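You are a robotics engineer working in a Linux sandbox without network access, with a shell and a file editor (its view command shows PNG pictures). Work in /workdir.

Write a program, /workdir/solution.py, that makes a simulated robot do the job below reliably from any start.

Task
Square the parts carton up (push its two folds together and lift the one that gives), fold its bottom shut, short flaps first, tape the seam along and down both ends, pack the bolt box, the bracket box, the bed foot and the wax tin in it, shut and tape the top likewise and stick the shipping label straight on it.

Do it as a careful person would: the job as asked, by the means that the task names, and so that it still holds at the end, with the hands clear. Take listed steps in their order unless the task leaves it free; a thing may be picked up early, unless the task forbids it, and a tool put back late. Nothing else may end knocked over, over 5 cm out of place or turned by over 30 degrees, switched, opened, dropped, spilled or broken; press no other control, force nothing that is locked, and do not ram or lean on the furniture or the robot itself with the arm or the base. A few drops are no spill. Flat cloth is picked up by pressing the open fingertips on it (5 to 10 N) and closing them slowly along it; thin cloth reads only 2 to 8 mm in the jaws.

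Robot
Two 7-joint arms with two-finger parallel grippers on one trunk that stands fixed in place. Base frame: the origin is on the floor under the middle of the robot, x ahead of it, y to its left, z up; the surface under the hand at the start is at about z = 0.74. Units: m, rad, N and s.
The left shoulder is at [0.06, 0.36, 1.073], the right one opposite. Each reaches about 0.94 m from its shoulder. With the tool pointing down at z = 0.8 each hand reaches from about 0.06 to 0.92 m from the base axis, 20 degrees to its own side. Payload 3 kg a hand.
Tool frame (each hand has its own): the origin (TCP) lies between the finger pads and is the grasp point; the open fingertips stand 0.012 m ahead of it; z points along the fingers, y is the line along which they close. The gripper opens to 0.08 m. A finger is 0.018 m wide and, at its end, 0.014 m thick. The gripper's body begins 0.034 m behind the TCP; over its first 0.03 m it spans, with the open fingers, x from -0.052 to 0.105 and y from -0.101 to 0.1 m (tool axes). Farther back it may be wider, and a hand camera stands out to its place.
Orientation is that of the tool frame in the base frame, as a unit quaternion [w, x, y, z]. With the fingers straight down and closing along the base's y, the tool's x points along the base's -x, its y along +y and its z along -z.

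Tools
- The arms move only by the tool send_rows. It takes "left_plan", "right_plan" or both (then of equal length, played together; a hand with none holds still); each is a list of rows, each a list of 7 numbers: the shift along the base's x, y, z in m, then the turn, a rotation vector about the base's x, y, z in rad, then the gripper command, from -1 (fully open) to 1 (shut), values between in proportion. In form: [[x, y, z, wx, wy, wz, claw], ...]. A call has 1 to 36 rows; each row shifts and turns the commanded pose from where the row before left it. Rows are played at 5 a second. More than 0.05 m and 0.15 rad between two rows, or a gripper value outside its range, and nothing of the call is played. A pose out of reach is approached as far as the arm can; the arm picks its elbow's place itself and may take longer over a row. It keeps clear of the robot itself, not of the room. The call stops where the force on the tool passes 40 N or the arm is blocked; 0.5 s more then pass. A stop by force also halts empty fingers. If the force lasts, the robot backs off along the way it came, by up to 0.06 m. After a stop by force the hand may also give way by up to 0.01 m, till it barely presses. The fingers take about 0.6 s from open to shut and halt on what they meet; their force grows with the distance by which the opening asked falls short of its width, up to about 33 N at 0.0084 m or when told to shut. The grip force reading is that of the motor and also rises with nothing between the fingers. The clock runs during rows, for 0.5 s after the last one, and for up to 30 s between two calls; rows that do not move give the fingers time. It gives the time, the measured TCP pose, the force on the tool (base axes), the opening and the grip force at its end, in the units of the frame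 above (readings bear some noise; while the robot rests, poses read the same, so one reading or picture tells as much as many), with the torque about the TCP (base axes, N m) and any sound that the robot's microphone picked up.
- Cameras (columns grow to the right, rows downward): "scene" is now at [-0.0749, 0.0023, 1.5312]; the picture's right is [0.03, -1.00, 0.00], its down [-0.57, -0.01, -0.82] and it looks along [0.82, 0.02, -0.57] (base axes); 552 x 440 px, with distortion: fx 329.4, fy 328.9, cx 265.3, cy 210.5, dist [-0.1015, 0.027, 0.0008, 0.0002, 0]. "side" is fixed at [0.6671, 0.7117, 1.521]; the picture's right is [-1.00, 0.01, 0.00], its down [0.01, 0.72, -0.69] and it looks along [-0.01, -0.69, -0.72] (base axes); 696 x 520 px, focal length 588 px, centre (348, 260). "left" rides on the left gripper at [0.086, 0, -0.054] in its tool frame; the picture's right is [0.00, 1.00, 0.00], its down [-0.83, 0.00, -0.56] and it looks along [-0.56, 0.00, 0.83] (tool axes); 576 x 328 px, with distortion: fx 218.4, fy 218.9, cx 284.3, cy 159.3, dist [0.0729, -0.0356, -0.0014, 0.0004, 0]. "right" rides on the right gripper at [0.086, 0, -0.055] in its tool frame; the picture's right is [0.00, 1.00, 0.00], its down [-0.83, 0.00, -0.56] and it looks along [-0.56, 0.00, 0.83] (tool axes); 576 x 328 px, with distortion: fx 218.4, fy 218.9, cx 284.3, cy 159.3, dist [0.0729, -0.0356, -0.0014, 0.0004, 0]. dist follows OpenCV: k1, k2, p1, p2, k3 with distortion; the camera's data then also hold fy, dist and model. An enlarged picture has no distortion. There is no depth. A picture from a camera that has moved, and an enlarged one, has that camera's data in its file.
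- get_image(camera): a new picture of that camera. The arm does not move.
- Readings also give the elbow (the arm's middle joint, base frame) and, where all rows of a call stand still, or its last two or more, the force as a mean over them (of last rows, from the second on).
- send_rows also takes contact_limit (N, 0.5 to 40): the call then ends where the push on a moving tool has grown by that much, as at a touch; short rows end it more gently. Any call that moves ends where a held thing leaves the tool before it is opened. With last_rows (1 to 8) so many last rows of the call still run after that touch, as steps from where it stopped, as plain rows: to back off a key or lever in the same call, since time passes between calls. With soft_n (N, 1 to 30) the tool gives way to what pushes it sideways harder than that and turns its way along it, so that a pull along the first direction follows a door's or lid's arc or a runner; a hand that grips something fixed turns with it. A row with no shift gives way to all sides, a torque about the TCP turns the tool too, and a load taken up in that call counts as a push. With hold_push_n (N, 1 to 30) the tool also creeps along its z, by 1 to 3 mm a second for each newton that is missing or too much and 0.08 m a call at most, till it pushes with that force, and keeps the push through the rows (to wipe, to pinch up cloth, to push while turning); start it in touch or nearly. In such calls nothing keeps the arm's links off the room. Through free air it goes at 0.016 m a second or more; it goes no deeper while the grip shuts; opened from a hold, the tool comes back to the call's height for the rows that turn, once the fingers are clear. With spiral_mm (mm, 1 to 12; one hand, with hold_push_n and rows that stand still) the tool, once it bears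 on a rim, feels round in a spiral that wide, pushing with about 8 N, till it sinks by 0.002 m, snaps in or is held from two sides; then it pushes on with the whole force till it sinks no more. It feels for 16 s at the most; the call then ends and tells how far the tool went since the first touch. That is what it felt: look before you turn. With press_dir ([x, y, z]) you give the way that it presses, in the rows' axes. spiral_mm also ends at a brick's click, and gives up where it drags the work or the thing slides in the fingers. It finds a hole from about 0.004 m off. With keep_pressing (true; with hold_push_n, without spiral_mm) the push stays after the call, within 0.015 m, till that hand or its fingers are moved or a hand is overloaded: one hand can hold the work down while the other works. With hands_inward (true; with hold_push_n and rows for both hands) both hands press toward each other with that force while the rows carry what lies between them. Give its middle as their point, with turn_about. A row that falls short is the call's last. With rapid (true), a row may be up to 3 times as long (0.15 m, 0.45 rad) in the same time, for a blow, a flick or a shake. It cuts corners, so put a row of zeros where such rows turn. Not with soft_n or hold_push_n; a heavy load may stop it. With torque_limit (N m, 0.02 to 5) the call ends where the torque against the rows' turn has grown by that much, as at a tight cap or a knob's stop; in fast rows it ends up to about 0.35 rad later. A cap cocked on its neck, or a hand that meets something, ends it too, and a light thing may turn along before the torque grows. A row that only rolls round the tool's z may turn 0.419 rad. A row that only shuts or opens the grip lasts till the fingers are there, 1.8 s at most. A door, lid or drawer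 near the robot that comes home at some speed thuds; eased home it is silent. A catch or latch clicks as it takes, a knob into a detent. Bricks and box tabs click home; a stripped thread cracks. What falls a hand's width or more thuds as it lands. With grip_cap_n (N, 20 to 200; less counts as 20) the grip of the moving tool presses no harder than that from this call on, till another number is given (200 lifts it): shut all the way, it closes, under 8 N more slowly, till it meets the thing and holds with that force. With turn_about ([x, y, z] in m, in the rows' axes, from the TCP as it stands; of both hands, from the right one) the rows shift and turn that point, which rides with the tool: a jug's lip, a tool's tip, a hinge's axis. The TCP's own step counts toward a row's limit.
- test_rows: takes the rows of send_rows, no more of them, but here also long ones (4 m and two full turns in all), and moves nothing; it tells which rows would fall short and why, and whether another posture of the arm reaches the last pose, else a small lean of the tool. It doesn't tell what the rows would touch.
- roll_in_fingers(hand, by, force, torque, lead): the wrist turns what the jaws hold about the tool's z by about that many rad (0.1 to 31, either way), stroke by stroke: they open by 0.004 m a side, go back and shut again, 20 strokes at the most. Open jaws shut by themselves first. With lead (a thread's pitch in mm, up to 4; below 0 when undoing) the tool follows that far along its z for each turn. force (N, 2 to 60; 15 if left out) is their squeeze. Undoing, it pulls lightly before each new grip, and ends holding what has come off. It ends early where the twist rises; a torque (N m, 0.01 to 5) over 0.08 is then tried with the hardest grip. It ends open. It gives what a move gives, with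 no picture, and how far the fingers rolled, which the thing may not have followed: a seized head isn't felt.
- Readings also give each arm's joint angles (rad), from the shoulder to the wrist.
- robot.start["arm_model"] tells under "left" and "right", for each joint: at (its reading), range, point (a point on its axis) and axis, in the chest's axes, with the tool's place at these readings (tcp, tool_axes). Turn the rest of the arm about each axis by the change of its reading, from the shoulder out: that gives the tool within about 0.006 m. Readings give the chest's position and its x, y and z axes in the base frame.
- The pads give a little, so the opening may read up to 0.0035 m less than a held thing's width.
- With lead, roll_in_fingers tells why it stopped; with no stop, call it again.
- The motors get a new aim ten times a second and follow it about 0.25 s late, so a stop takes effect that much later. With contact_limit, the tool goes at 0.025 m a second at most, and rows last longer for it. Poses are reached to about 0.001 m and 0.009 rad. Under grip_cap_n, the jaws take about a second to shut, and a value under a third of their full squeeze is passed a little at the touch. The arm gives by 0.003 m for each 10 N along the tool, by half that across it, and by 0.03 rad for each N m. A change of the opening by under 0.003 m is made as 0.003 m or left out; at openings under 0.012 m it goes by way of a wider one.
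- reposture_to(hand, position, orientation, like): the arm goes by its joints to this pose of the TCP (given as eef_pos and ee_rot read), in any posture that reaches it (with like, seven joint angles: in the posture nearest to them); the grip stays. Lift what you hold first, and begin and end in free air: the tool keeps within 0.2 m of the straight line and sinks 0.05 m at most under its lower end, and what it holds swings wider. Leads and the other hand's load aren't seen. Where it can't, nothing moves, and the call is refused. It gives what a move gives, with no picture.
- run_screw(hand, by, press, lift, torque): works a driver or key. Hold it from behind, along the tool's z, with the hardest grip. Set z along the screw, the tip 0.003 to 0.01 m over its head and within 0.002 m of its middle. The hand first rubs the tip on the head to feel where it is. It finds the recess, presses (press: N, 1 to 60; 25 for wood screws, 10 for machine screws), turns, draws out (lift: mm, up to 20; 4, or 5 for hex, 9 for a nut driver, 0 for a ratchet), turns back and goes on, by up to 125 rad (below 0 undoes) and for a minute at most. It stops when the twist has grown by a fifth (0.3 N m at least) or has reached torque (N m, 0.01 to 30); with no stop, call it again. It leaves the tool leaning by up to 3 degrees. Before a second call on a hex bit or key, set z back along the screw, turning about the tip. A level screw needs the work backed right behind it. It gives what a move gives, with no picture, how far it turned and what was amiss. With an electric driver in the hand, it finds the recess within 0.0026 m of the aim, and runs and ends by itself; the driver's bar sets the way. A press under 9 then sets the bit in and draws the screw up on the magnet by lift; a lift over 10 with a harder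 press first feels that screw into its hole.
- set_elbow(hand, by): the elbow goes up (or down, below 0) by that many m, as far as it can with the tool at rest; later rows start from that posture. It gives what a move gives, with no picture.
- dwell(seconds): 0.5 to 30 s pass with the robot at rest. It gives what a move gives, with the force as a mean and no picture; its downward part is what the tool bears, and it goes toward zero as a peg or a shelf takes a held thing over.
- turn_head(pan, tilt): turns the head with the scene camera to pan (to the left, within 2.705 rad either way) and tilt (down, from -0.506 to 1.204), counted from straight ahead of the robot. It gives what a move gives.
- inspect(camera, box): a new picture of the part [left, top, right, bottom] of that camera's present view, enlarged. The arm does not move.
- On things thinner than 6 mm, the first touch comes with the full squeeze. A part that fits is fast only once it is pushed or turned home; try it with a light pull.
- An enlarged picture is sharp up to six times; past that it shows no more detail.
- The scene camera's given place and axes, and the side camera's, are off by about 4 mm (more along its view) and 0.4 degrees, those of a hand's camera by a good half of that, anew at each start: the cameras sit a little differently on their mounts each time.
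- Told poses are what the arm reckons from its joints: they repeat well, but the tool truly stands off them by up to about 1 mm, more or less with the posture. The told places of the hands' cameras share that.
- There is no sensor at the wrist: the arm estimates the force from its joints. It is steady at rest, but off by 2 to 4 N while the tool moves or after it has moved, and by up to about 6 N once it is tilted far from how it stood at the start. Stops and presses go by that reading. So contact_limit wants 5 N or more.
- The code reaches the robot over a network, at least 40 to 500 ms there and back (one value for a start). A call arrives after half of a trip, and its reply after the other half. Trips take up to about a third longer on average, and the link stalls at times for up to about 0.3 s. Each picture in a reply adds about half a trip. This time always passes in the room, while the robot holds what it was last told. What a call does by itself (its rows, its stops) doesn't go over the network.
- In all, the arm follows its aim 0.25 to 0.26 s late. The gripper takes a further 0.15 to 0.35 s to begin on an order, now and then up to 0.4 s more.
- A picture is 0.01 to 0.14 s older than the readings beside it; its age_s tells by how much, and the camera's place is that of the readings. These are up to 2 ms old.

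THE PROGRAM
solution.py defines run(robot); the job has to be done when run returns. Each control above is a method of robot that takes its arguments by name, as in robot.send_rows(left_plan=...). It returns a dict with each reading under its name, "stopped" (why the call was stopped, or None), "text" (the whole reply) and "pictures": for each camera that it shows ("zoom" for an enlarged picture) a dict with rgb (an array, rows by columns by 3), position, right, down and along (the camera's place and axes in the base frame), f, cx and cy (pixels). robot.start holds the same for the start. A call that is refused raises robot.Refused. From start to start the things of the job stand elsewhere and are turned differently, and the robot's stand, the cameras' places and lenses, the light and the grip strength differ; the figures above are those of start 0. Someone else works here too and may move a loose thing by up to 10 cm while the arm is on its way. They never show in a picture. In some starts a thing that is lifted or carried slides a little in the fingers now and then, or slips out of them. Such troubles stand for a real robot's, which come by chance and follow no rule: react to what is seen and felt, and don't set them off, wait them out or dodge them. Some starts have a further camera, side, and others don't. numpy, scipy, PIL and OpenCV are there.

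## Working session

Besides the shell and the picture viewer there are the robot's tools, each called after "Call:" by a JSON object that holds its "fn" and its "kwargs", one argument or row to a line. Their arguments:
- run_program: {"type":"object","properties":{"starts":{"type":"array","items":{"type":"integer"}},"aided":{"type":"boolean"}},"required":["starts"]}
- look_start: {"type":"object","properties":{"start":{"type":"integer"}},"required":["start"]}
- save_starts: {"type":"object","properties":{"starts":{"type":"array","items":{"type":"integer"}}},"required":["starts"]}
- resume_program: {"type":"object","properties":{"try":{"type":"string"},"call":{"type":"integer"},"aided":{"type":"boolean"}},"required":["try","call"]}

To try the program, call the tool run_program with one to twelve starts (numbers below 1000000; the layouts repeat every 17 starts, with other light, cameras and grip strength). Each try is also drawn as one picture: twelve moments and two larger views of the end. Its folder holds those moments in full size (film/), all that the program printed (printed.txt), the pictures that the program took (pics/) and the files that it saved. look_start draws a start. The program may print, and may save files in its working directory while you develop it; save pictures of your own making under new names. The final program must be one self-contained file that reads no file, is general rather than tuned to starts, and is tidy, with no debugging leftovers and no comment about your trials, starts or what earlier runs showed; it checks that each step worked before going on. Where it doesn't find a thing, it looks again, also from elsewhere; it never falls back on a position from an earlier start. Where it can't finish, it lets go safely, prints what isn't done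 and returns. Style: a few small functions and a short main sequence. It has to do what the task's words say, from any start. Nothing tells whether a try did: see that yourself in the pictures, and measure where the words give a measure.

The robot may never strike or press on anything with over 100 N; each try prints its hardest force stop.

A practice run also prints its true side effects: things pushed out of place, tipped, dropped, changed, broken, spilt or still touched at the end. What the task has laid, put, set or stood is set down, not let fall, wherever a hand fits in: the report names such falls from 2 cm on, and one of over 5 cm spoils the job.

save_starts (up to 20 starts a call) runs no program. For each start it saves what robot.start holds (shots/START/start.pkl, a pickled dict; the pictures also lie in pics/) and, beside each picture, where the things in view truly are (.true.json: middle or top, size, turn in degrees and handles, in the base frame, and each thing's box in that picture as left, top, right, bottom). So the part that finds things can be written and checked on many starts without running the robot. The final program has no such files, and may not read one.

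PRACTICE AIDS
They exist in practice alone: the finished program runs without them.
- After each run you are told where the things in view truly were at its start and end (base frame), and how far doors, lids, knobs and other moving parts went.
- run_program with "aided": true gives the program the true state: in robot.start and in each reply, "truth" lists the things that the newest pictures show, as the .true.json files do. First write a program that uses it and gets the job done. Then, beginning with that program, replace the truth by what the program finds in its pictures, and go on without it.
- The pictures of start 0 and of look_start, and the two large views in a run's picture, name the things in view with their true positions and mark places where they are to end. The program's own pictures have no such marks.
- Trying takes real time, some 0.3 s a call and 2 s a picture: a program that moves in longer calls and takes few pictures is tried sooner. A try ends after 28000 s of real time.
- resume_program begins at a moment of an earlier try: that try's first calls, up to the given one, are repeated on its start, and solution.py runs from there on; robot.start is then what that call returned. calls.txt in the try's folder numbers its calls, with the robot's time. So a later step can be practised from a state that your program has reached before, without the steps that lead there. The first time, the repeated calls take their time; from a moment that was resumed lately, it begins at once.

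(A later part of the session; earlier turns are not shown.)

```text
truly, at the start (base frame, m): parts carton middle [0.715, 0.095, 0.742], turned -90.0 degrees; bolt box middle [0.692, 0.331, 0.756], turned 173.0 degrees; parts carton inside top [0.67, 0.095, 0.818], turned -90.0 degrees; bracket box middle [0.861, -0.474, 0.757], turned -27.0 degrees; bed foot middle [0.821, 0.45, 0.758], turned -124.0 degrees; wax tin middle [0.759, -0.483, 0.752], turned 63.0 degrees; shipping label middle [0.856, 0.33, 0.815], turned -90.0 degrees; parts carton left bottom flap middle [0.63, 0.13, 0.748], turned to 0.0 degrees (shut 90.0, open 0.0); parts carton back bottom flap middle [0.626, -0.055, 0.751], turned to 0.0 degrees (shut 90.0, open 0.0); parts carton front bottom flap middle [0.626, 0.095, 0.742], turned to 0.0 degrees (shut 90.0, open 0.0); parts carton left wall middle [0.715, 0.13, 0.748], turned to 2.0 degrees (shut 90.0, open 0.0); parts carton back wall middle [0.715, -0.055, 0.751], turned to 178.0 degrees (shut 90.0, open 0.0); red tape gun middle [0.764, -0.271, 0.769], turned 10.0 degrees; parts carton left top flap middle [0.8, 0.13, 0.748], turned to 0.0 degrees (shut 90.0, open 0.0); label feeder middle [0.886, 0.33, 0.777], turned -90.0 degrees; parts carton back top flap middle [0.804, -0.055, 0.751], turned to 0.0 degrees (shut 90.0, open 0.0)
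truly, at the end (base frame, m): parts carton middle [0.607, -0.011, 0.792], turned 134.0 degrees; bolt box middle [0.678, 0.063, 0.759], turned -135.0 degrees; parts carton inside top [0.662, 0.043, 0.748], turned 134.0 degrees; bracket box middle [0.68, 0.065, 0.792], turned 44.0 degrees; bed foot middle [0.629, 0.016, 0.761], turned -167.0 degrees; wax tin middle [0.626, 0.014, 0.792], turned 62.0 degrees; shipping label middle [0.641, 0.006, 0.845], turned -135.0 degrees; parts carton right top flap middle [0.609, 0.099, 0.836], turned to 94.6 degrees (shut 90.0, open 0.0); parts carton front top flap middle [0.634, 0.016, 0.843], turned to 90.3 degrees (shut 90.0, open 0.0); parts carton back top flap middle [0.685, 0.074, 0.843], turned to 90.3 degrees (shut 90.0, open 0.0); parts carton left top flap middle [0.71, -0.008, 0.838], turned to 91.3 degrees (shut 90.0, open 0.0); parts carton right wall middle [0.582, 0.125, 0.792], turned to 87.7 degrees (shut 90.0, open 0.0)
truly, parts that move: parts carton left bottom flap turns from 90 (shut) to 0 (open) degrees: 0 at the start, 0 to 155.5 on the way, 89.7 at the end; parts carton back bottom flap turns from 90 (shut) to 0 (open) degrees: 0 at the start, -2.3 to 90.5 on the way, 90 at the end; parts carton front bottom flap turns from 90 (shut) to 0 (open) degrees: 0 at the start, -1.4 to 90.4 on the way, 90 at the end; parts carton left wall turns from 90 (shut) to 0 (open) degrees: 2 at the start, 2 to 135.1 on the way, 87.7 at the end; parts carton back wall turns from 90 (shut) to 0 (open) degrees: 178 at the start, 45 to 178 on the way, 92.3 at the end; parts carton left top flap turns from 90 (shut) to 0 (open) degrees: 0 at the start, -76.5 to 159.1 on the way, 91.3 at the end; parts carton back top flap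 turns from 90 (shut) to 0 (open) degrees: 0 at the start, -114.1 to 90.5 on the way, 90.3 at the end; parts carton front top flap turns from 90 (shut) to 0 (open) degrees: 0 at the start, -113.5 to 90.4 on the way, 90.3 at the end

start 57: the program ran to its end; ended at 935 s after 386 calls; force stops 0; side effects: none; picture: runs/064_start57/film.png
truly, at the start (base frame, m): bolt box middle [0.681, 0.524, 0.756], turned -153.0 degrees; parts carton inside top [0.684, 0.213, 0.818], turned -93.0 degrees; bracket box middle [0.785, -0.376, 0.757], turned -153.0 degrees; bed foot middle [0.783, 0.569, 0.758], turned -162.0 degrees; wax tin middle [0.656, -0.324, 0.752], turned 166.0 degrees; shipping label middle [0.856, 0.43, 0.815], turned -90.0 degrees; parts carton right bottom flap middle [0.633, 0.031, 0.744], turned to -0.0 degrees (shut 90.0, open 0.0); parts carton back bottom flap middle [0.631, 0.066, 0.751], turned to 0.0 degrees (shut 90.0, open 0.0); parts carton right wall middle [0.717, 0.025, 0.744], turned to 2.0 degrees (shut 90.0, open 0.0); parts carton back wall middle [0.72, 0.061, 0.751], turned to 178.0 degrees (shut 90.0, open 0.0); red tape gun middle [0.764, -0.171, 0.769], turned 10.0 degrees; parts carton front bottom flap middle [0.64, 0.216, 0.742], turned to 0.0 degrees (shut 90.0, open 0.0); parts carton back top flap middle [0.808, 0.055, 0.751], turned to 0.0 degrees (shut 90.0, open 0.0); parts carton left bottom flap middle [0.646, 0.25, 0.748], turned to 0.0 degrees (shut 90.0, open 0.0)
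truly, at the end (base frame, m): parts carton middle [0.592, 0.026, 0.792], turned 135.0 degrees; bolt box middle [0.66, 0.099, 0.759], turned -134.0 degrees; parts carton inside top [0.646, 0.08, 0.748], turned 135.0 degrees; bracket box middle [0.664, 0.107, 0.792], turned -134.0 degrees; bed foot middle [0.608, 0.052, 0.761], turned 139.0 degrees; wax tin middle [0.609, 0.05, 0.792], turned 122.0 degrees; shipping label middle [0.62, 0.054, 0.845], turned -134.0 degrees; parts carton right top flap middle [0.593, 0.136, 0.835], turned to 96.8 degrees (shut 90.0, open 0.0); parts carton back top flap middle [0.669, 0.112, 0.843], turned to 90.3 degrees (shut 90.0, open 0.0); parts carton front top flap middle [0.619, 0.053, 0.843], turned to 90.3 degrees (shut 90.0, open 0.0); parts carton right wall middle [0.565, 0.162, 0.792], turned to 87.7 degrees (shut 90.0, open 0.0); parts carton left top flap middle [0.695, 0.029, 0.838], turned to 91.0 degrees (shut 90.0, open 0.0)
truly, parts that move: parts carton right bottom flap turns from 90 (shut) to 0 (open) degrees: -0 at the start, -0 to 172 on the way, 94.6 at the end; parts carton back bottom flap turns from 90 (shut) to 0 (open) degrees: 0 at the start, -2.3 to 90.6 on the way, 90 at the end; parts carton right wall turns from 90 (shut) to 0 (open) degrees: 2 at the start, 2 to 135.1 on the way, 87.7 at the end; parts carton back wall turns from 90 (shut) to 0 (open) degrees: 178 at the start, 45 to 178 on the way, 92.3 at the end; parts carton front bottom flap turns from 90 (shut) to 0 (open) degrees: 0 at the start, -1.5 to 90.4 on the way, 90 at the end; parts carton back top flap turns from 90 (shut) to 0 (open) degrees: 0 at the start, -116.2 to 90.5 on the way, 90.3 at the end; parts carton left bottom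 flap turns from 90 (shut) to 0 (open) degrees: 0 at the start, 0 to 153.4 on the way, 89.7 at the end; parts carton left wall turns from 90 (shut) to 0 (open) degrees: 2 at the start, 2 to 135.1 on the way, 87.7 at the end

start 58: the program ran to its end; ended at 992 s after 472 calls; force stops 1, the hardest at 40 N; side effects: none; picture: runs/064_start58/film.png
truly, at the start (base frame, m): parts carton middle [0.657, 0.13, 0.742], turned -72.0 degrees; bolt box middle [0.698, 0.413, 0.756], turned -99.0 degrees; parts carton inside top [0.614, 0.116, 0.818], turned -72.0 degrees; bracket box middle [0.811, -0.325, 0.757], turned 24.0 degrees; bed foot middle [0.905, 0.266, 0.758], turned 133.0 degrees; wax tin middle [0.669, -0.319, 0.752], turned 17.0 degrees; shipping label middle [0.93, 0.381, 0.815], turned -92.0 degrees; parts carton left wall middle [0.646, 0.163, 0.748], turned to 2.0 degrees (shut 90.0, open 0.0); parts carton left top flap middle [0.727, 0.189, 0.748], turned to 0.0 degrees (shut 90.0, open 0.0); parts carton left bottom flap middle [0.565, 0.137, 0.748], turned to 0.0 degrees (shut 90.0, open 0.0); parts carton back bottom flap middle [0.618, -0.04, 0.751], turned to 0.0 degrees (shut 90.0, open 0.0); parts carton front top flap middle [0.741, 0.157, 0.742], turned to 0.0 degrees (shut 90.0, open 0.0); parts carton front bottom flap middle [0.572, 0.103, 0.742], turned to 0.0 degrees (shut 90.0, open 0.0); parts carton back wall middle [0.702, -0.013, 0.751], turned to 178.0 degrees (shut 90.0, open 0.0); red tape gun middle [0.764, -0.171, 0.769], turned 10.0 degrees; parts carton back top flap middle [0.787, 0.014, 0.751], turned to 0.0 degrees (shut 90.0, open 0.0)
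truly, at the end (base frame, m): parts carton middle [0.589, 0.019, 0.792], turned 136.0 degrees; bolt box middle [0.656, 0.1, 0.759], turned 47.0 degrees; parts carton inside top [0.642, 0.074, 0.748], turned 136.0 degrees; bracket box middle [0.659, 0.102, 0.792], turned 47.0 degrees; bed foot middle [0.605, 0.042, 0.761], turned 1.0 degrees; wax tin middle [0.606, 0.042, 0.792], turned -25.0 degrees; shipping label middle [0.62, 0.04, 0.845], turned -133.0 degrees; parts carton right top flap middle [0.587, 0.128, 0.836], turned to 94.7 degrees (shut 90.0, open 0.0); parts carton back top flap middle [0.664, 0.107, 0.843], turned to 90.2 degrees (shut 90.0, open 0.0); parts carton front top flap middle [0.615, 0.046, 0.843], turned to 90.3 degrees (shut 90.0, open 0.0); parts carton right wall middle [0.559, 0.154, 0.792], turned to 87.4 degrees (shut 90.0, open 0.0); parts carton left top flap middle [0.692, 0.025, 0.839], turned to 90.0 degrees (shut 90.0, open 0.0)
truly, parts that move: parts carton left wall turns from 90 (shut) to 0 (open) degrees: 2 at the start, 2 to 135.1 on the way, 87.4 at the end; parts carton left top flap turns from 90 (shut) to 0 (open) degrees: 0 at the start, -76.8 to 157 on the way, 90 at the end; parts carton left bottom flap turns from 90 (shut) to 0 (open) degrees: 0 at the start, 0 to 156 on the way, 89.7 at the end; parts carton back bottom flap turns from 90 (shut) to 0 (open) degrees: 0 at the start, -2.3 to 90.5 on the way, 90 at the end; parts carton front top flap turns from 90 (shut) to 0 (open) degrees: 0 at the start, -113 to 90.4 on the way, 90.3 at the end; parts carton front bottom flap turns from 90 (shut) to 0 (open) degrees: 0 at the start, -1.5 to 90.4 on the way, 90 at the end; parts carton back wall turns from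 90 (shut) to 0 (open) degrees: 178 at the start, 45 to 178 on the way, 92.6 at the end; parts carton back top flap turns from 90 (shut) to 0 (open) degrees: 0 at the start, -115.4 to 90.5 on the way, 90.2 at the end

start 59: the program ran to its end; ended at 688 s after 341 calls; force stops 0; side effects: none; picture: runs/064_start59/film.png
truly, at the start (base frame, m): parts carton middle [0.68, 0.177, 0.742], turned -75.0 degrees; bolt box middle [0.865, 0.285, 0.756], turned 134.0 degrees; parts carton inside top [0.636, 0.166, 0.818], turned -75.0 degrees; bracket box middle [0.849, -0.395, 0.757], turned -141.0 degrees; bed foot middle [0.603, 0.403, 0.758], turned 99.0 degrees; wax tin middle [0.626, -0.375, 0.752], turned -24.0 degrees; shipping label middle [0.842, 0.443, 0.815], turned -110.0 degrees; red tape gun middle [0.764, -0.221, 0.769], turned 10.0 degrees; parts carton back bottom flap middle [0.633, 0.009, 0.751], turned to 0.0 degrees (shut 90.0, open 0.0); parts carton left bottom flap middle [0.588, 0.189, 0.748], turned to 0.0 degrees (shut 90.0, open 0.0); parts carton front bottom flap middle [0.594, 0.154, 0.742], turned to 0.0 degrees (shut 90.0, open 0.0); parts carton back wall middle [0.719, 0.033, 0.751], turned to 178.0 degrees (shut 90.0, open 0.0); parts carton left wall middle [0.67, 0.211, 0.748], turned to 2.0 degrees (shut 90.0, open 0.0); parts carton left top flap middle [0.752, 0.233, 0.748], turned to 0.0 degrees (shut 90.0, open 0.0); parts carton back top flap middle [0.804, 0.056, 0.751], turned to 0.0 degrees (shut 90.0, open 0.0)
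truly, at the end (base frame, m): parts carton middle [0.611, -0.009, 0.792], turned 136.0 degrees; bolt box middle [0.685, 0.072, 0.759], turned -134.0 degrees; parts carton inside top [0.665, 0.046, 0.748], turned 136.0 degrees; bracket box middle [0.685, 0.074, 0.792], turned -133.0 degrees; bed foot middle [0.631, 0.017, 0.761], turned 101.0 degrees; shipping label middle [0.647, 0.023, 0.845], turned -135.0 degrees; parts carton right top flap middle [0.611, 0.101, 0.837], turned to 92.8 degrees (shut 90.0, open 0.0); parts carton front top flap middle [0.638, 0.019, 0.843], turned to 90.3 degrees (shut 90.0, open 0.0); parts carton back top flap middle [0.688, 0.078, 0.843], turned to 90.2 degrees (shut 90.0, open 0.0); parts carton left top flap middle [0.715, -0.004, 0.838], turned to 91.4 degrees (shut 90.0, open 0.0); parts carton right wall middle [0.583, 0.127, 0.792], turned to 87.7 degrees (shut 90.0, open 0.0)
truly, parts that move: parts carton back bottom flap turns from 90 (shut) to 0 (open) degrees: 0 at the start, -2.3 to 90.5 on the way, 90 at the end; parts carton left bottom flap turns from 90 (shut) to 0 (open) degrees: 0 at the start, 0 to 154.1 on the way, 89.7 at the end; parts carton front bottom flap turns from 90 (shut) to 0 (open) degrees: 0 at the start, -1.4 to 90.4 on the way, 90 at the end; parts carton back wall turns from 90 (shut) to 0 (open) degrees: 178 at the start, 45 to 178 on the way, 92.3 at the end; parts carton left wall turns from 90 (shut) to 0 (open) degrees: 2 at the start, 2 to 135.1 on the way, 87.7 at the end; parts carton left top flap turns from 90 (shut) to 0 (open) degrees: 0 at the start, -77.5 to 160.9 on the way, 91.4 at the end; parts carton back top flap turns from 90 (shut) to 0 (open) degrees: 0 at the start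, -116.1 to 90.4 on the way, 90.2 at the end; parts carton front top flap turns from 90 (shut) to 0 (open) degrees: 0 at the start, -114 to 90.4 on the way, 90.3 at the end

start 60: the program ran to its end; ended at 693 s after 337 calls; force stops 0; side effects: none; picture: runs/064_start60/film.png
truly, at the start (base frame, m): bolt box middle [0.655, 0.387, 0.756], turned 45.0 degrees; parts carton inside top [0.649, 0.08, 0.818], turned -89.0 degrees; bracket box middle [0.797, -0.498, 0.757], turned -118.0 degrees; bed foot middle [0.691, 0.24, 0.758], turned -91.0 degrees; wax tin middle [0.644, -0.488, 0.752], turned -151.0 degrees; shipping label middle [0.886, 0.2, 0.815], turned -89.0 degrees; parts carton left bottom flap middle [0.607, 0.114, 0.748], turned to 0.0 degrees (shut 90.0, open 0.0); parts carton back bottom flap middle [0.608, -0.071, 0.751], turned to 0.0 degrees (shut 90.0, open 0.0); parts carton right bottom flap middle [0.612, -0.106, 0.744], turned to -0.0 degrees (shut 90.0, open 0.0); parts carton front bottom flap middle [0.604, 0.079, 0.742], turned to 0.0 degrees (shut 90.0, open 0.0); parts carton left wall middle [0.692, 0.116, 0.748], turned to 2.0 degrees (shut 90.0, open 0.0); parts carton right wall middle [0.697, -0.104, 0.744], turned to 2.0 degrees (shut 90.0, open 0.0); parts carton back wall middle [0.697, -0.069, 0.751], turned to 178.0 degrees (shut 90.0, open 0.0); parts carton right top flap middle [0.782, -0.102, 0.744], turned to -0.0 degrees (shut 90.0, open 0.0); parts carton back top flap middle [0.785, -0.067, 0.751], turned to 0.0 degrees (shut 90.0, open 0.0); parts carton left top flap middle [0.777, 0.118, 0.748], turned to 0.0 degrees (shut 90.0, open 0.0)
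truly, at the end (base frame, m): parts carton middle [0.612, -0.002, 0.792], turned 134.0 degrees; bolt box middle [0.686, 0.078, 0.759], turned 44.0 degrees; parts carton inside top [0.667, 0.051, 0.748], turned 134.0 degrees; bracket box middle [0.688, 0.079, 0.792], turned -135.0 degrees; bed foot middle [0.634, 0.027, 0.761], turned -136.0 degrees; wax tin middle [0.633, 0.025, 0.792], turned -163.0 degrees; shipping label middle [0.645, 0.031, 0.845], turned -136.0 degrees; parts carton right top flap middle [0.615, 0.107, 0.837], turned to 93.4 degrees (shut 90.0, open 0.0); parts carton back top flap middle [0.691, 0.082, 0.843], turned to 90.2 degrees (shut 90.0, open 0.0); parts carton front top flap middle [0.639, 0.024, 0.843], turned to 90.3 degrees (shut 90.0, open 0.0); parts carton left top flap middle [0.715, -0.001, 0.838], turned to 91.7 degrees (shut 90.0, open 0.0); parts carton right wall middle [0.587, 0.134, 0.792], turned to 87.6 degrees (shut 90.0, open 0.0)
truly, parts that move: parts carton left bottom flap turns from 90 (shut) to 0 (open) degrees: 0 at the start, 0 to 155.9 on the way, 89.7 at the end; parts carton back bottom flap turns from 90 (shut) to 0 (open) degrees: 0 at the start, -2.4 to 90.5 on the way, 90 at the end; parts carton right bottom flap turns from 90 (shut) to 0 (open) degrees: -0 at the start, -0 to 169.5 on the way, 91.7 at the end; parts carton front bottom flap turns from 90 (shut) to 0 (open) degrees: 0 at the start, -1.5 to 90.4 on the way, 90 at the end; parts carton left wall turns from 90 (shut) to 0 (open) degrees: 2 at the start, 2 to 135.1 on the way, 87.6 at the end; parts carton right wall turns from 90 (shut) to 0 (open) degrees: 2 at the start, 2 to 135.1 on the way, 87.6 at the end; parts carton back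 wall turns from 90 (shut) to 0 (open) degrees: 178 at the start, 45 to 178 on the way, 92.4 at the end; parts carton right top flap turns from 90 (shut) to 0 (open) degrees: -0 at the start, -76.4 to 164.3 on the way, 93.4 at the end

start 61: the program ran to its end; ended at 1072 s after 501 calls; force stops 0; side effects: none; picture: runs/064_start61/film.png
truly, at the start (base frame, m): parts carton middle [0.715, 0.195, 0.742], turned -90.0 degrees; bolt box middle [0.601, 0.412, 0.756], turned -167.0 degrees; parts carton inside top [0.67, 0.195, 0.818], turned -90.0 degrees; bracket box middle [0.824, -0.357, 0.757], turned -27.0 degrees; bed foot middle [0.941, 0.259, 0.758], turned 156.0 degrees; wax tin middle [0.671, -0.371, 0.752], turned 0.0 degrees; shipping label middle [0.856, 0.43, 0.815], turned -90.0 degrees; parts carton left bottom flap middle [0.63, 0.23, 0.748], turned to 0.0 degrees (shut 90.0, open 0.0); parts carton front bottom flap middle [0.626, 0.195, 0.742], turned to 0.0 degrees (shut 90.0, open 0.0); parts carton back bottom flap middle [0.626, 0.045, 0.751], turned to 0.0 degrees (shut 90.0, open 0.0); parts carton left wall middle [0.715, 0.23, 0.748], turned to 2.0 degrees (shut 90.0, open 0.0)
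truly, at the end (base frame, m): parts carton middle [0.585, 0.028, 0.792], turned 133.0 degrees; bolt box middle [0.66, 0.106, 0.759], turned 44.0 degrees; parts carton inside top [0.641, 0.08, 0.748], turned 133.0 degrees; bracket box middle [0.662, 0.105, 0.792], turned 43.0 degrees; bed foot middle [0.604, 0.049, 0.761], turned 4.0 degrees; wax tin middle [0.604, 0.05, 0.792], turned -2.0 degrees; shipping label middle [0.617, 0.052, 0.845], turned -136.0 degrees; parts carton right top flap middle [0.59, 0.138, 0.837], turned to 94.0 degrees (shut 90.0, open 0.0); parts carton back top flap middle [0.665, 0.111, 0.843], turned to 90.2 degrees (shut 90.0, open 0.0); parts carton front top flap middle [0.613, 0.054, 0.843], turned to 90.2 degrees (shut 90.0, open 0.0); parts carton right wall middle [0.563, 0.164, 0.792], turned to 87.5 degrees (shut 90.0, open 0.0); parts carton left top flap middle [0.688, 0.028, 0.839], turned to 90.6 degrees (shut 90.0, open 0.0); parts carton back wall middle [0.693, 0.137, 0.792], turned to 92.5 degrees (shut 90.0, open 0.0)
truly, parts that move: parts carton left bottom flap turns from 90 (shut) to 0 (open) degrees: 0 at the start, 0 to 155.4 on the way, 89.7 at the end; parts carton front bottom flap turns from 90 (shut) to 0 (open) degrees: 0 at the start, -1.5 to 90.4 on the way, 90 at the end; parts carton back bottom flap turns from 90 (shut) to 0 (open) degrees: 0 at the start, -2.2 to 90.5 on the way, 90 at the end; parts carton left wall turns from 90 (shut) to 0 (open) degrees: 2 at the start, 2 to 135.1 on the way, 87.5 at the end; parts carton back wall turns from 90 (shut) to 0 (open) degrees: 178 at the start, 45 to 178 on the way, 92.5 at the end; parts carton left top flap turns from 90 (shut) to 0 (open) degrees: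 0 at the start, -77.5 to 158.5 on the way, 90.6 at the end; parts carton back top flap turns from 90 (shut) to 0 (open) degrees: 0 at the start, -115.4 to 90.4 on the way, 90.2 at the end; parts carton front top flap turns from 90 (shut) to 0 (open) degrees: 0 at the start, -114.1 to 90.3 on the way, 90.2 at the end

start 62: the program ran to its end; ended at 334 s after 151 calls; force stops 0; side effects: none; picture: runs/064_start62/film.png
truly, at the start (base frame, m): parts carton middle [0.699, -0.121, 0.743], turned -113.0 degrees; bolt box middle [0.747, 0.271, 0.756], turned 21.0 degrees; parts carton inside top [0.657, -0.105, 0.82], turned -113.0 degrees; bracket box middle [0.755, -0.56, 0.757], turned -68.0 degrees; bed foot middle [0.858, 0.355, 0.758], turned 97.0 degrees; wax tin middle [0.632, -0.541, 0.752], turned -118.0 degrees; shipping label middle [0.886, 0.173, 0.815], turned -95.0 degrees; parts carton right bottom flap middle [0.549, -0.259, 0.744], turned to 0.0 degrees (shut 90.0, open 0.0); parts carton back wall middle [0.641, -0.26, 0.751], turned to 178.0 degrees (shut 90.0, open 0.0); parts carton back bottom flap middle [0.559, -0.226, 0.751], turned to 0.0 degrees (shut 90.0, open 0.0); parts carton back top flap middle [0.723, -0.294, 0.752], turned to 0.0 degrees (shut 90.0, open 0.0); red tape gun middle [0.764, -0.371, 0.769], turned 10.0 degrees; parts carton left bottom flap middle [0.634, -0.056, 0.75], turned to 0.0 degrees (shut 90.0, open 0.0); parts carton front bottom flap middle [0.617, -0.087, 0.743], turned to 0.0 degrees (shut 90.0, open 0.0); parts carton left wall middle [0.712, -0.089, 0.75], turned to 2.0 degrees (shut 90.0, open 0.0); parts carton front top flap middle [0.781, -0.156, 0.744], turned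 to 0.0 degrees (shut 90.0, open 0.0)
truly, at the end (base frame, m): parts carton middle [0.2, 0.344, 0.155], turned -153.0 degrees; bolt box middle [0.696, 0.34, 0.756], turned 20.0 degrees; bracket box middle [0.755, -0.56, 0.757], turned -68.0 degrees; bed foot middle [0.858, 0.355, 0.758], turned 97.0 degrees; wax tin middle [0.632, -0.541, 0.752], turned -118.0 degrees; shipping label middle [0.886, 0.173, 0.815], turned -95.0 degrees
truly, parts that move: parts carton right bottom flap turns from 90 (shut) to 0 (open) degrees: 0 at the start, 0 to 172 on the way, 99.3 at the end; parts carton back wall turns from 90 (shut) to 0 (open) degrees: 178 at the start, 45 to 178 on the way, 92.3 at the end; parts carton back bottom flap turns from 90 (shut) to 0 (open) degrees: 0 at the start, -2.3 to 90.6 on the way, 90.6 at the end; parts carton back top flap turns from 90 (shut) to 0 (open) degrees: 0 at the start, -0.9 to 1.1 on the way, 0.6 at the end; parts carton left bottom flap turns from 90 (shut) to 0 (open) degrees: 0 at the start, -0.2 to 153.2 on the way, 92.4 at the end; parts carton front bottom flap turns from 90 (shut) to 0 (open) degrees: 0 at the start, -1.3 to 90.4 on the way, 90.4 at the end; parts carton left wall turns from 90 (shut) to 0 (open) degrees: 2 at the start, 2 to 135.1 on the way, 87.7 at the end; parts carton front top flap turns from 90 (shut) to 0 (open) degrees: 0 at the start, 0 to 0.9 on the way, 0.9 at the end

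start 63: the program ran to its end; ended at 683 s after 325 calls; force stops 0; side effects: none; picture: runs/064_start63/film.png
truly, at the start (base frame, m): parts carton middle [0.715, 0.045, 0.742], turned -90.0 degrees; bolt box middle [0.611, 0.328, 0.756], turned -166.0 degrees; parts carton inside top [0.67, 0.045, 0.818], turned -90.0 degrees; bracket box middle [0.864, -0.484, 0.757], turned 118.0 degrees; bed foot middle [0.852, 0.394, 0.758], turned -37.0 degrees; wax tin middle [0.68, -0.487, 0.752], turned 27.0 degrees; shipping label middle [0.856, 0.28, 0.815], turned -90.0 degrees; parts carton back bottom flap middle [0.626, -0.105, 0.751], turned to 0.0 degrees (shut 90.0, open 0.0); red tape gun middle [0.764, -0.321, 0.769], turned 10.0 degrees; parts carton right wall middle [0.715, -0.14, 0.744], turned to 2.0 degrees (shut 90.0, open 0.0); parts carton back wall middle [0.715, -0.105, 0.751], turned to 178.0 degrees (shut 90.0, open 0.0); parts carton back top flap middle [0.804, -0.105, 0.751], turned to 0.0 degrees (shut 90.0, open 0.0); parts carton left bottom flap middle [0.63, 0.08, 0.748], turned to 0.0 degrees (shut 90.0, open 0.0); parts carton left wall middle [0.715, 0.08, 0.748], turned to 2.0 degrees (shut 90.0, open 0.0); label feeder middle [0.886, 0.28, 0.777], turned -90.0 degrees; parts carton front bottom flap middle [0.626, 0.045, 0.742], turned to 0.0 degrees (shut 90.0, open 0.0)
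truly, at the end (base frame, m): parts carton middle [0.611, -0.01, 0.792], turned 136.0 degrees; bolt box middle [0.682, 0.073, 0.759], turned 46.0 degrees; parts carton inside top [0.664, 0.046, 0.748], turned 136.0 degrees; bracket box middle [0.68, 0.072, 0.792], turned -132.0 degrees; bed foot middle [0.634, 0.018, 0.761], turned -95.0 degrees; wax tin middle [0.632, 0.02, 0.792], turned -2.0 degrees; shipping label middle [0.643, 0.02, 0.845], turned -132.0 degrees; parts carton right top flap middle [0.609, 0.1, 0.836], turned to 94.1 degrees (shut 90.0, open 0.0); parts carton front top flap middle [0.637, 0.018, 0.843], turned to 90.2 degrees (shut 90.0, open 0.0); parts carton back top flap middle [0.685, 0.078, 0.843], turned to 90.2 degrees (shut 90.0, open 0.0); parts carton left top flap middle [0.713, -0.004, 0.839], turned to 89.9 degrees (shut 90.0, open 0.0); parts carton right wall middle [0.58, 0.125, 0.792], turned to 87.4 degrees (shut 90.0, open 0.0)
truly, parts that move: parts carton back bottom flap turns from 90 (shut) to 0 (open) degrees: 0 at the start, -2.4 to 90.5 on the way, 90 at the end; parts carton right wall turns from 90 (shut) to 0 (open) degrees: 2 at the start, 2 to 135.1 on the way, 87.4 at the end; parts carton back wall turns from 90 (shut) to 0 (open) degrees: 178 at the start, 45 to 178 on the way, 92.6 at the end; parts carton back top flap turns from 90 (shut) to 0 (open) degrees: 0 at the start, -114.6 to 90.4 on the way, 90.2 at the end; parts carton left bottom flap turns from 90 (shut) to 0 (open) degrees: 0 at the start, 0 to 151.3 on the way, 89.7 at the end; parts carton left wall turns from 90 (shut) to 0 (open) degrees: 2 at the start, 2 to 135.1 on the way, 87.4 at the end; parts carton front bottom flap turns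 from 90 (shut) to 0 (open) degrees: 0 at the start, -1.5 to 90.4 on the way, 90 at the end; parts carton left top flap turns from 90 (shut) to 0 (open) degrees: 0 at the start, -76.4 to 157.1 on the way, 89.9 at the end

start 64: the program ran to its end; ended at 1100 s after 544 calls; force stops 1, the hardest at 40 N; side effects: none; picture: runs/064_start64/film.png
truly, at the start (base frame, m): parts carton middle [0.715, 0.095, 0.742], turned -90.0 degrees; bolt box middle [0.813, 0.473, 0.756], turned -8.0 degrees; parts carton inside top [0.67, 0.095, 0.818], turned -90.0 degrees; bracket box middle [0.711, -0.484, 0.757], turned -121.0 degrees; bed foot middle [0.626, 0.328, 0.758], turned 38.0 degrees; wax tin middle [0.847, -0.43, 0.752], turned 155.0 degrees; shipping label middle [0.856, 0.33, 0.815], turned -90.0 degrees; parts carton back bottom flap middle [0.626, -0.055, 0.751], turned to 0.0 degrees (shut 90.0, open 0.0); red tape gun middle [0.764, -0.271, 0.769], turned 10.0 degrees; parts carton back wall middle [0.715, -0.055, 0.751], turned to 178.0 degrees (shut 90.0, open 0.0); parts carton left bottom flap middle [0.63, 0.13, 0.748], turned to 0.0 degrees (shut 90.0, open 0.0); parts carton back top flap middle [0.804, -0.055, 0.751], turned to 0.0 degrees (shut 90.0, open 0.0); parts carton left wall middle [0.715, 0.13, 0.748], turned to 2.0 degrees (shut 90.0, open 0.0); parts carton front bottom flap middle [0.626, 0.095, 0.742], turned to 0.0 degrees (shut 90.0, open 0.0); parts carton left top flap middle [0.8, 0.13, 0.748], turned to 0.0 degrees (shut 90.0, open 0.0); label feeder middle [0.886, 0.33, 0.777], turned -90.0 degrees
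truly, at the end (base frame, m): parts carton middle [0.607, -0.005, 0.792], turned 134.0 degrees; bolt box middle [0.683, 0.073, 0.759], turned -136.0 degrees; parts carton inside top [0.662, 0.049, 0.748], turned 134.0 degrees; bracket box middle [0.683, 0.076, 0.792], turned -136.0 degrees; bed foot middle [0.626, 0.018, 0.761], turned 22.0 degrees; wax tin middle [0.624, 0.021, 0.792], turned 80.0 degrees; shipping label middle [0.642, 0.015, 0.845], turned -136.0 degrees; parts carton right top flap middle [0.61, 0.105, 0.837], turned to 93.2 degrees (shut 90.0, open 0.0); parts carton front top flap middle [0.634, 0.022, 0.843], turned to 90.3 degrees (shut 90.0, open 0.0); parts carton back top flap middle [0.686, 0.08, 0.843], turned to 90.2 degrees (shut 90.0, open 0.0); parts carton left top flap middle [0.71, -0.003, 0.839], turned to 90.6 degrees (shut 90.0, open 0.0); parts carton right wall middle [0.582, 0.131, 0.792], turned to 87.6 degrees (shut 90.0, open 0.0)
truly, parts that move: parts carton back bottom flap turns from 90 (shut) to 0 (open) degrees: 0 at the start, -2.4 to 90.6 on the way, 90 at the end; parts carton back wall turns from 90 (shut) to 0 (open) degrees: 178 at the start, 45 to 178 on the way, 92.4 at the end; parts carton left bottom flap turns from 90 (shut) to 0 (open) degrees: 0 at the start, 0 to 151.1 on the way, 89.7 at the end; parts carton back top flap turns from 90 (shut) to 0 (open) degrees: 0 at the start, -116.3 to 90.5 on the way, 90.2 at the end; parts carton left wall turns from 90 (shut) to 0 (open) degrees: 2 at the start, 2 to 135.1 on the way, 87.6 at the end; parts carton front bottom flap turns from 90 (shut) to 0 (open) degrees: 0 at the start, -1.4 to 90.4 on the way, 90 at the end; parts carton left top flap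 turns from 90 (shut) to 0 (open) degrees: 0 at the start, -76.7 to 159.2 on the way, 90.6 at the end; parts carton front top flap turns from 90 (shut) to 0 (open) degrees: 0 at the start, -113.9 to 90.4 on the way, 90.3 at the end
```

```bash
cd /workdir; cat /tmp/w/f3.out | cut -c1-200 | head -40; for d in runs/064_*; do echo "== $d"; sed 's/  */ /g' $d/log.txt | grep -n -E '^!|al60|DONE' | grep -v ' saw ' | cut -c1-130 | head -24; done
```

```text
457 looks
058_start36/L40_tape.pkl gun:(3, np.float64(0.72), np.float64(-0.16), 145) true (90, 148.0)
058_start36/L41_tape.pkl gun:(3, np.float64(0.73), np.float64(-0.08), -166) true (90, -165.0)
058_start36/L42_tape.pkl gun:(3, np.float64(0.71), np.float64(-0.01), -161) true (52, -160.0)
058_start37/L24_packbol.pkl bolt box:missed [0.729, 0.151]
058_start37/L27_packbol.pkl bolt box:missed [0.729, 0.151]
058_start37/L28_packbol.pkl bolt box:missed [0.729, 0.151]
062_start50/L18_tape.pkl gun:(1, np.float64(0.76), np.float64(-0.24), -35) true None
062_start50/L19_tape.pkl gun:(1, np.float64(0.75), np.float64(-0.24), -36) true (176, -38.0) bolt box:missed [0.621, 0.302] wax tin:missed [0.618, -0.452]
062_start50/L20_tape.pkl gun:(1, np.float64(0.75), np.float64(-0.24), -33) true (176, -38.0)
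062_start50/L21_tape.pkl gun:(1, np.float64(0.78), np.float64(-0.3), -36) true None
062_start50/L22_tape.pkl gun:(1, np.float64(0.78), np.float64(-0.3), -38) true (176, -37.0) bolt box:missed [0.621, 0.302] bracket box:way1 at 0.86,-0.47 true ([0.863, -0.462, 0.757], 0) wax tin:misse
062_start50/L23_tape.pkl gun:(1, np.float64(0.78), np.float64(-0.3), -34) true (176, -37.0)
062_start50/L39_packbol.pkl bolt box:missed [0.621, 0.302] wax tin:missed [0.618, -0.452]
062_start50/L42_packbol.pkl bolt box:missed [0.621, 0.302] wax tin:missed [0.618, -0.452]
062_start50/L47_packbol.pkl bolt box:missed [0.621, 0.302] wax tin:missed [0.618, -0.452]
062_start50/L50_packbol.pkl bolt box:missed [0.621, 0.302] wax tin:missed [0.618, -0.452]
062_start50/L53_packbol.pkl bolt box:missed [0.621, 0.302] wax tin:missed [0.618, -0.452]
062_start50/L56_packbol.pkl bolt box:missed [0.621, 0.302] wax tin:missed [0.618, -0.452]
062_start50/L59_packbol.pkl bolt box:missed [0.621, 0.302] wax tin:missed [0.618, -0.452]

== runs/064_start53
277:DONE t=946
== runs/064_start54
146:! SNAG Snag the wax tin is no longer there
185: hold al60.0 ac0.0 up0.0 sag0.0 true al72.7 y-65.7 sag-28.4 gap 26.4 m0.55
188: hold al60.0 ac0.0 up0.0 sag0.0 true al72.6 y-65.7 sag-28.3 gap 26.4 m0.53
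191:! SNAG Snag the gun sits badly in the fingers
196:! FALLEN red tape gun 0 2 x0.792 y-0.273 ya10
265:DONE t=778
== runs/064_start55
307:DONE t=871
== runs/064_start56
243:DONE t=769
== runs/064_start57
266:DONE t=933
== runs/064_start58
108:! STOP lay_tape 993 call 170 stopped in row 5 (left hand): the force on the tool passed its limit at 40 N (the readings are fr
114:! SNAG Snag stopped in row 5 (left hand): the force on the tool passed its limit at 40 N (the readings are from after the stop
309:DONE t=991
== runs/064_start59
241:DONE t=688
== runs/064_start60
235:DONE t=692
== runs/064_start61
94:! STOP lift_gun 936 call 145 stopped in row 5 (right hand): the held thing left the tool; the commanded pose is now the measure
97:! SNAG Snag stopped in row 5 (right hand): the held thing left the tool; the commanded pose is now the measured one
117: hold al60.0 ac0.0 up0.0 sag0.0 true al29.0 y11.7 sag9.2 gap 33.7 m0.52
120: hold al60.0 ac0.0 up0.0 sag0.0 true al29.1 y11.7 sag9.4 gap 33.7 m0.52
123:! SNAG Snag the gun sits badly in the fingers
128:! FALLEN red tape gun 0 2 x0.739 y-0.175 ya10
141:! STOP lift_gun 936 call 209 stopped in row 10 (right hand): the held thing left the tool; the commanded pose is now the measu
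144:! SNAG Snag stopped in row 10 (right hand): the held thing left the tool; the commanded pose is now the measured one
151:! FALLEN red tape gun 0 2 x0.763 y-0.193 ya-4
346:DONE t=1071
== runs/064_start62
15:! STOP carry 1174 call 19 stopped in row 8 (left hand): the held thing left the tool; the commanded pose is now the measured on
16:! STOP carry 1178 call 20 stopped in row 1 (left hand): the held thing left the tool; the commanded pose is now the measured on
17:! SNAG Snag stopped in row 1 (left hand): the held thing left the tool; the commanded pose is now the measured one
95:! EXC Failed('cannot find the carton') [('complete', 1882), ('complete', 1714), ('attempt', 1703), ('logged', 1880), ('tape', 1
== runs/064_start63
233:DONE t=682
== runs/064_start64
12:! SNAG Snag the bolt box is no longer there
174:! drag_shut x0.643 y0.036 ya-58 DN lo70 sh159 sk0 x0.660 y0.040 ya-45 UP lo-65 sh-42 sk0
348:! STOP lay_tape 998 call 483 stopped in row 1 (right hand): the force on the tool passed its limit at 40 N (the readings are f
355:! SNAG Snag stopped in row 1 (right hand): the force on the tool passed its limit at 40 N (the readings are from after the sto
390:DONE t=1100
```

```bash
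cd /workdir; sed 's/  */ /g' runs/064_start62/log.txt | sed -n 10,96p | cut -c1-150; grep 'wax tin' runs/064_start59/log.txt | cut -c1-150
```

```text
 26.6 #14 L04 gather* x0.610 y-0.052 ya90 op2
 near bolt box moved 1,2,0 e2.0,-0.7,-0.8
. 31.5 #16 grip_item/gr l F-1,-1,1 e-1,0,0 g48.0
 31.5 #17 L05 gather* x0.610 y-0.052 ya90 op2
 near bolt box moved -1,-2,0 e1.3,-1.2,-0.8
! STOP carry 1174 call 19 stopped in row 8 (left hand): the held thing left the tool; the commanded pose is now the measured one
! STOP carry 1178 call 20 stopped in row 1 (left hand): the held thing left the tool; the commanded pose is now the measured one
! SNAG Snag stopped in row 1 (left hand): the held thing left the tool; the commanded pose is now the measured one
. 39.5 #21 back_off/gr l F0,0,0 e0,0,0 g19.9
. 43.1 #23 back_off/gr r F0,0,-1 e-0,-0,0 g80.0
 48.3 #27 L06 gather x0.610 y-0.052 ya90 op0 | bolt box 0.696,0.340,0.756 y20 t0
 saw op0 e1,-2,0.0
 saw op0 e1,-2,0.0
. 61.2 #29 break_open/bo l F-2,6,2 e0,3,1 g0.0 r F1,-8,0 e-0,-3,-0 g0.0
 68.2 #33 L07 square x0.610 y-0.051 ya90 op0
 saw op2 e5,-2,0.0
. 78.6 #36 square_up l F-2,8,1 e-0,4,-1 g49.9 r F-1,-7,1 e-0,-4,0 g80.0
. 82.0 #37 square_up r F-1,-4,2 e0,-3,1 g80.0
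. 83.2 #38 square_up r F-2,-5,12 e1,-1,7 g78.8
. 88.4 #40 square_up r F-1,-11,28 e3,-2,17 g78.4
 98.2 #45 L08 square x0.610 y0.021 ya91 op87
 saw op88 e-0,-0,-1.4
 saw op88 e-0,-0,-1.4
 saw op88 e-0,-0,-1.4
.108.0 #48 pinch_card/gr l F1,-1,3 e1,1,0 g3.1
.116.9 #51 stand_up/gr l F-2,0,-1 e1,1,0 g49.9
121.3 #55 L09 stand x0.660 y0.044 ya-45 DN lo0 sh0 sk-5
 saw DN lo2 sh2 e0,1,-1.0
 saw DN lo2 sh2 e0,1,-1.0
138.9 #62 L10 shut x0.660 y0.045 ya-48 DN lo-1 sh101 sk-3
 saw DN lo0 sh103 e3,-1,-0.4
.150.5 #64 bend_flaps/bo l F-5,-4,9 e-1,-3,3 g80.0 r F4,2,9 e1,2,5 g79.6
160.5 #69 L11 shut x0.661 y0.048 ya-48 DN lo48 sh94 sk-2
 saw DN lo52 sh87 e3,-1,-0.5
 saw DN lo52 sh87 e3,-1,-0.5
 seam -5 -5 -6 -20 -16 -25 -5 -3 -1 -6
 saw DN lo90 sh95 e2,-1,0.0
 seam -5 -5 -6 -20 -18 -26 -2 -4 -3 -3
.170.9 #72 hold_shut l F-1,0,12 e0,-0,4 g79.2
.172.2 #73 hold_shut/pr l F-2,1,24 e0,-0,8 g78.0
.173.3 #74 hold_shut/pr l F-4,4,32 e1,-0,11 g78.0
180.7 #77 L12 tape* x0.660 y0.047 ya-48 DN lo90 sh95 sk-2
 near red tape gun moved -9,4,1 e-2.2,2.5,-0.2
.185.9 #79 grip_handle/gr r F-1,-1,1 e-0,-0,1 g21.8
187.6 #81 L13 tape* x0.660 y0.047 ya-48 DN lo90 sh95 sk-2
 hold al0.3 ac2.7 up-3.3 sag0.0 true al1.8 y0.8 sag0.0 gap 21.8 m0.99
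196.2 #84 L14 tape* x0.660 y0.047 ya-48 DN lo90 sh95 sk-2 | red tape gun 0.770,-0.246,0.949 y-24 t90
 hold al-0.6 ac2.7 up-3.3 sag0.2 true al2.0 y0.5 sag0.3 gap 21.8 m0.99
201.8 #87 L15 tape* x0.660 y0.047 ya-48 DN lo90 sh95 sk-2 | red tape gun 0.857,-0.173,0.912 y131 t90
 hold al-1.9 ac2.7 up-3.3 sag1.4 true al2.2 y0.3 sag-0.1 gap 21.8 m0.97
.205.2 #89 lay_tape/pr r F2,-2,-4 e0,-4,1 g21.8
.206.3 #90 lay_tape/pr r F3,-3,-4 e0,-4,2 g21.8
 felt wall -3.2
.208.8 #91 lay_tape r F1,-2,-4 e-0,-4,0 g21.8
223.2 #99 L16 tape* x0.661 y0.047 ya-48 DN lo90 sh95 sk-2 | red tape gun 0.774,-0.081,1.070 y154 t89
 hold al-0.7 ac2.7 up-3.3 sag0.9 true al2.6 y0.5 sag0.1 gap 21.8 m0.99
.225.1 #100 lay_tape/pr r F2,-2,2 e0,-5,2 g21.8
.226.2 #101 lay_tape/pr r F3,-4,2 e1,-6,2 g22.2
.227.3 #102 lay_tape/pr r F3,-3,-2 e1,-5,0 g22.2
.228.4 #103 lay_tape/pr r F4,-3,-3 e0,-4,-0 g22.2
.229.4 #104 lay_tape/pr r F4,-3,-2 e1,-5,-0 g22.2
.230.5 #105 lay_tape/pr r F3,-2,-3 e1,-5,-0 g22.2
.233.1 #106 lay_tape r F5,-4,-1 e3,-6,0 g31.2 r0.05
.248.6 #112 lay_tape r F0,0,-3 e-3,-3,1 g21.8
.259.6 #115 lay_tape/pr r F0,1,0 e-3,-2,-1 g21.8
.260.7 #116 lay_tape/pr r F0,2,0 e-3,-2,-1 g21.8
.261.8 #117 lay_tape/pr r F0,2,0 e-3,-2,-1 g21.8
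.262.9 #118 lay_tape/pr r F0,2,0 e-3,-2,-1 g21.8
.264.1 #119 lay_tape/pr r F-1,2,0 e-3,-2,-1 g21.8
.266.2 #121 lay_tape/pr r F0,1,0 e-3,-2,-1 g21.8
 felt wall 15.1
.273.4 #124 lay_tape r F0,0,-3 e-3,-2,-1 g21.8
.275.6 #125 back_off/gr l F-1,-3,1 e-0,-0,-2 g69.8
279.2 #128 L17 tape* x0.133 y0.310 ya27 op0 | red tape gun 0.568,0.145,0.999 y-61 t86
 hold al8.4 ac2.7 up-3.3 sag-3.2 true al11.0 y-3.4 sag-3.8 gap 21.8 m0.99
.283.7 #129 lay_gun_down r F0,0,-3 e-3,-0,-1 g21.8
.294.1 #131 lay_gun_down r F0,0,-4 e-3,-0,-1 g21.8
.299.1 #133 lay_gun_down/gr r F-2,-1,1 e-3,-1,0 g60.1
.301.5 #134 lay_gun_down r F0,-1,1 e-3,-1,-0 g60.1
.307.6 #135 home/tr l F-2,0,0 e-1,-1,-3 g80.0 r F-1,0,0 e-3,1,-2 g80.0
315.8 #139 L18 tape x0.133 y0.310 ya27 op0
318.9 #142 L19 tape x0.133 y0.310 ya27 op0 | red tape gun 0.763,-0.368,0.769 y9 t0
323.1 #145 L20 tape x0.133 y0.310 ya27 op0
327.4 #148 L21 tape x0.133 y0.310 ya27 op0
332.3 #151 L22 tape x0.133 y0.310 ya27 op0
! EXC Failed('cannot find the carton') [('complete', 1882), ('complete', 1714), ('attempt', 1703), ('logged', 1880), ('tape', 1617), ('_see_logged', 1
   grasp wax tin r y90>47 d15>15 roll0 r37 to [0.637 0.013 0.806]
   near wax tin moved -3,2,0 e0.3,1.5,0.0
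   near wax tin moved -1,1,0 e0.5,2.3,0.0
459.1 #223 L36 packwax x0.665 y0.044 ya-44 UP lo-64 sh-42 sk-2 | wax tin 0.634,0.011,0.792 y-66 t0
687.6 #341 L50 label x0.662 y0.048 ya-44 UP lo90 sh92 sk-2 | bed foot 0.631,0.017,0.761 y101 t0 | wax tin 0.631,0.015,0.792 y-67 t0 | shipping label 0
```

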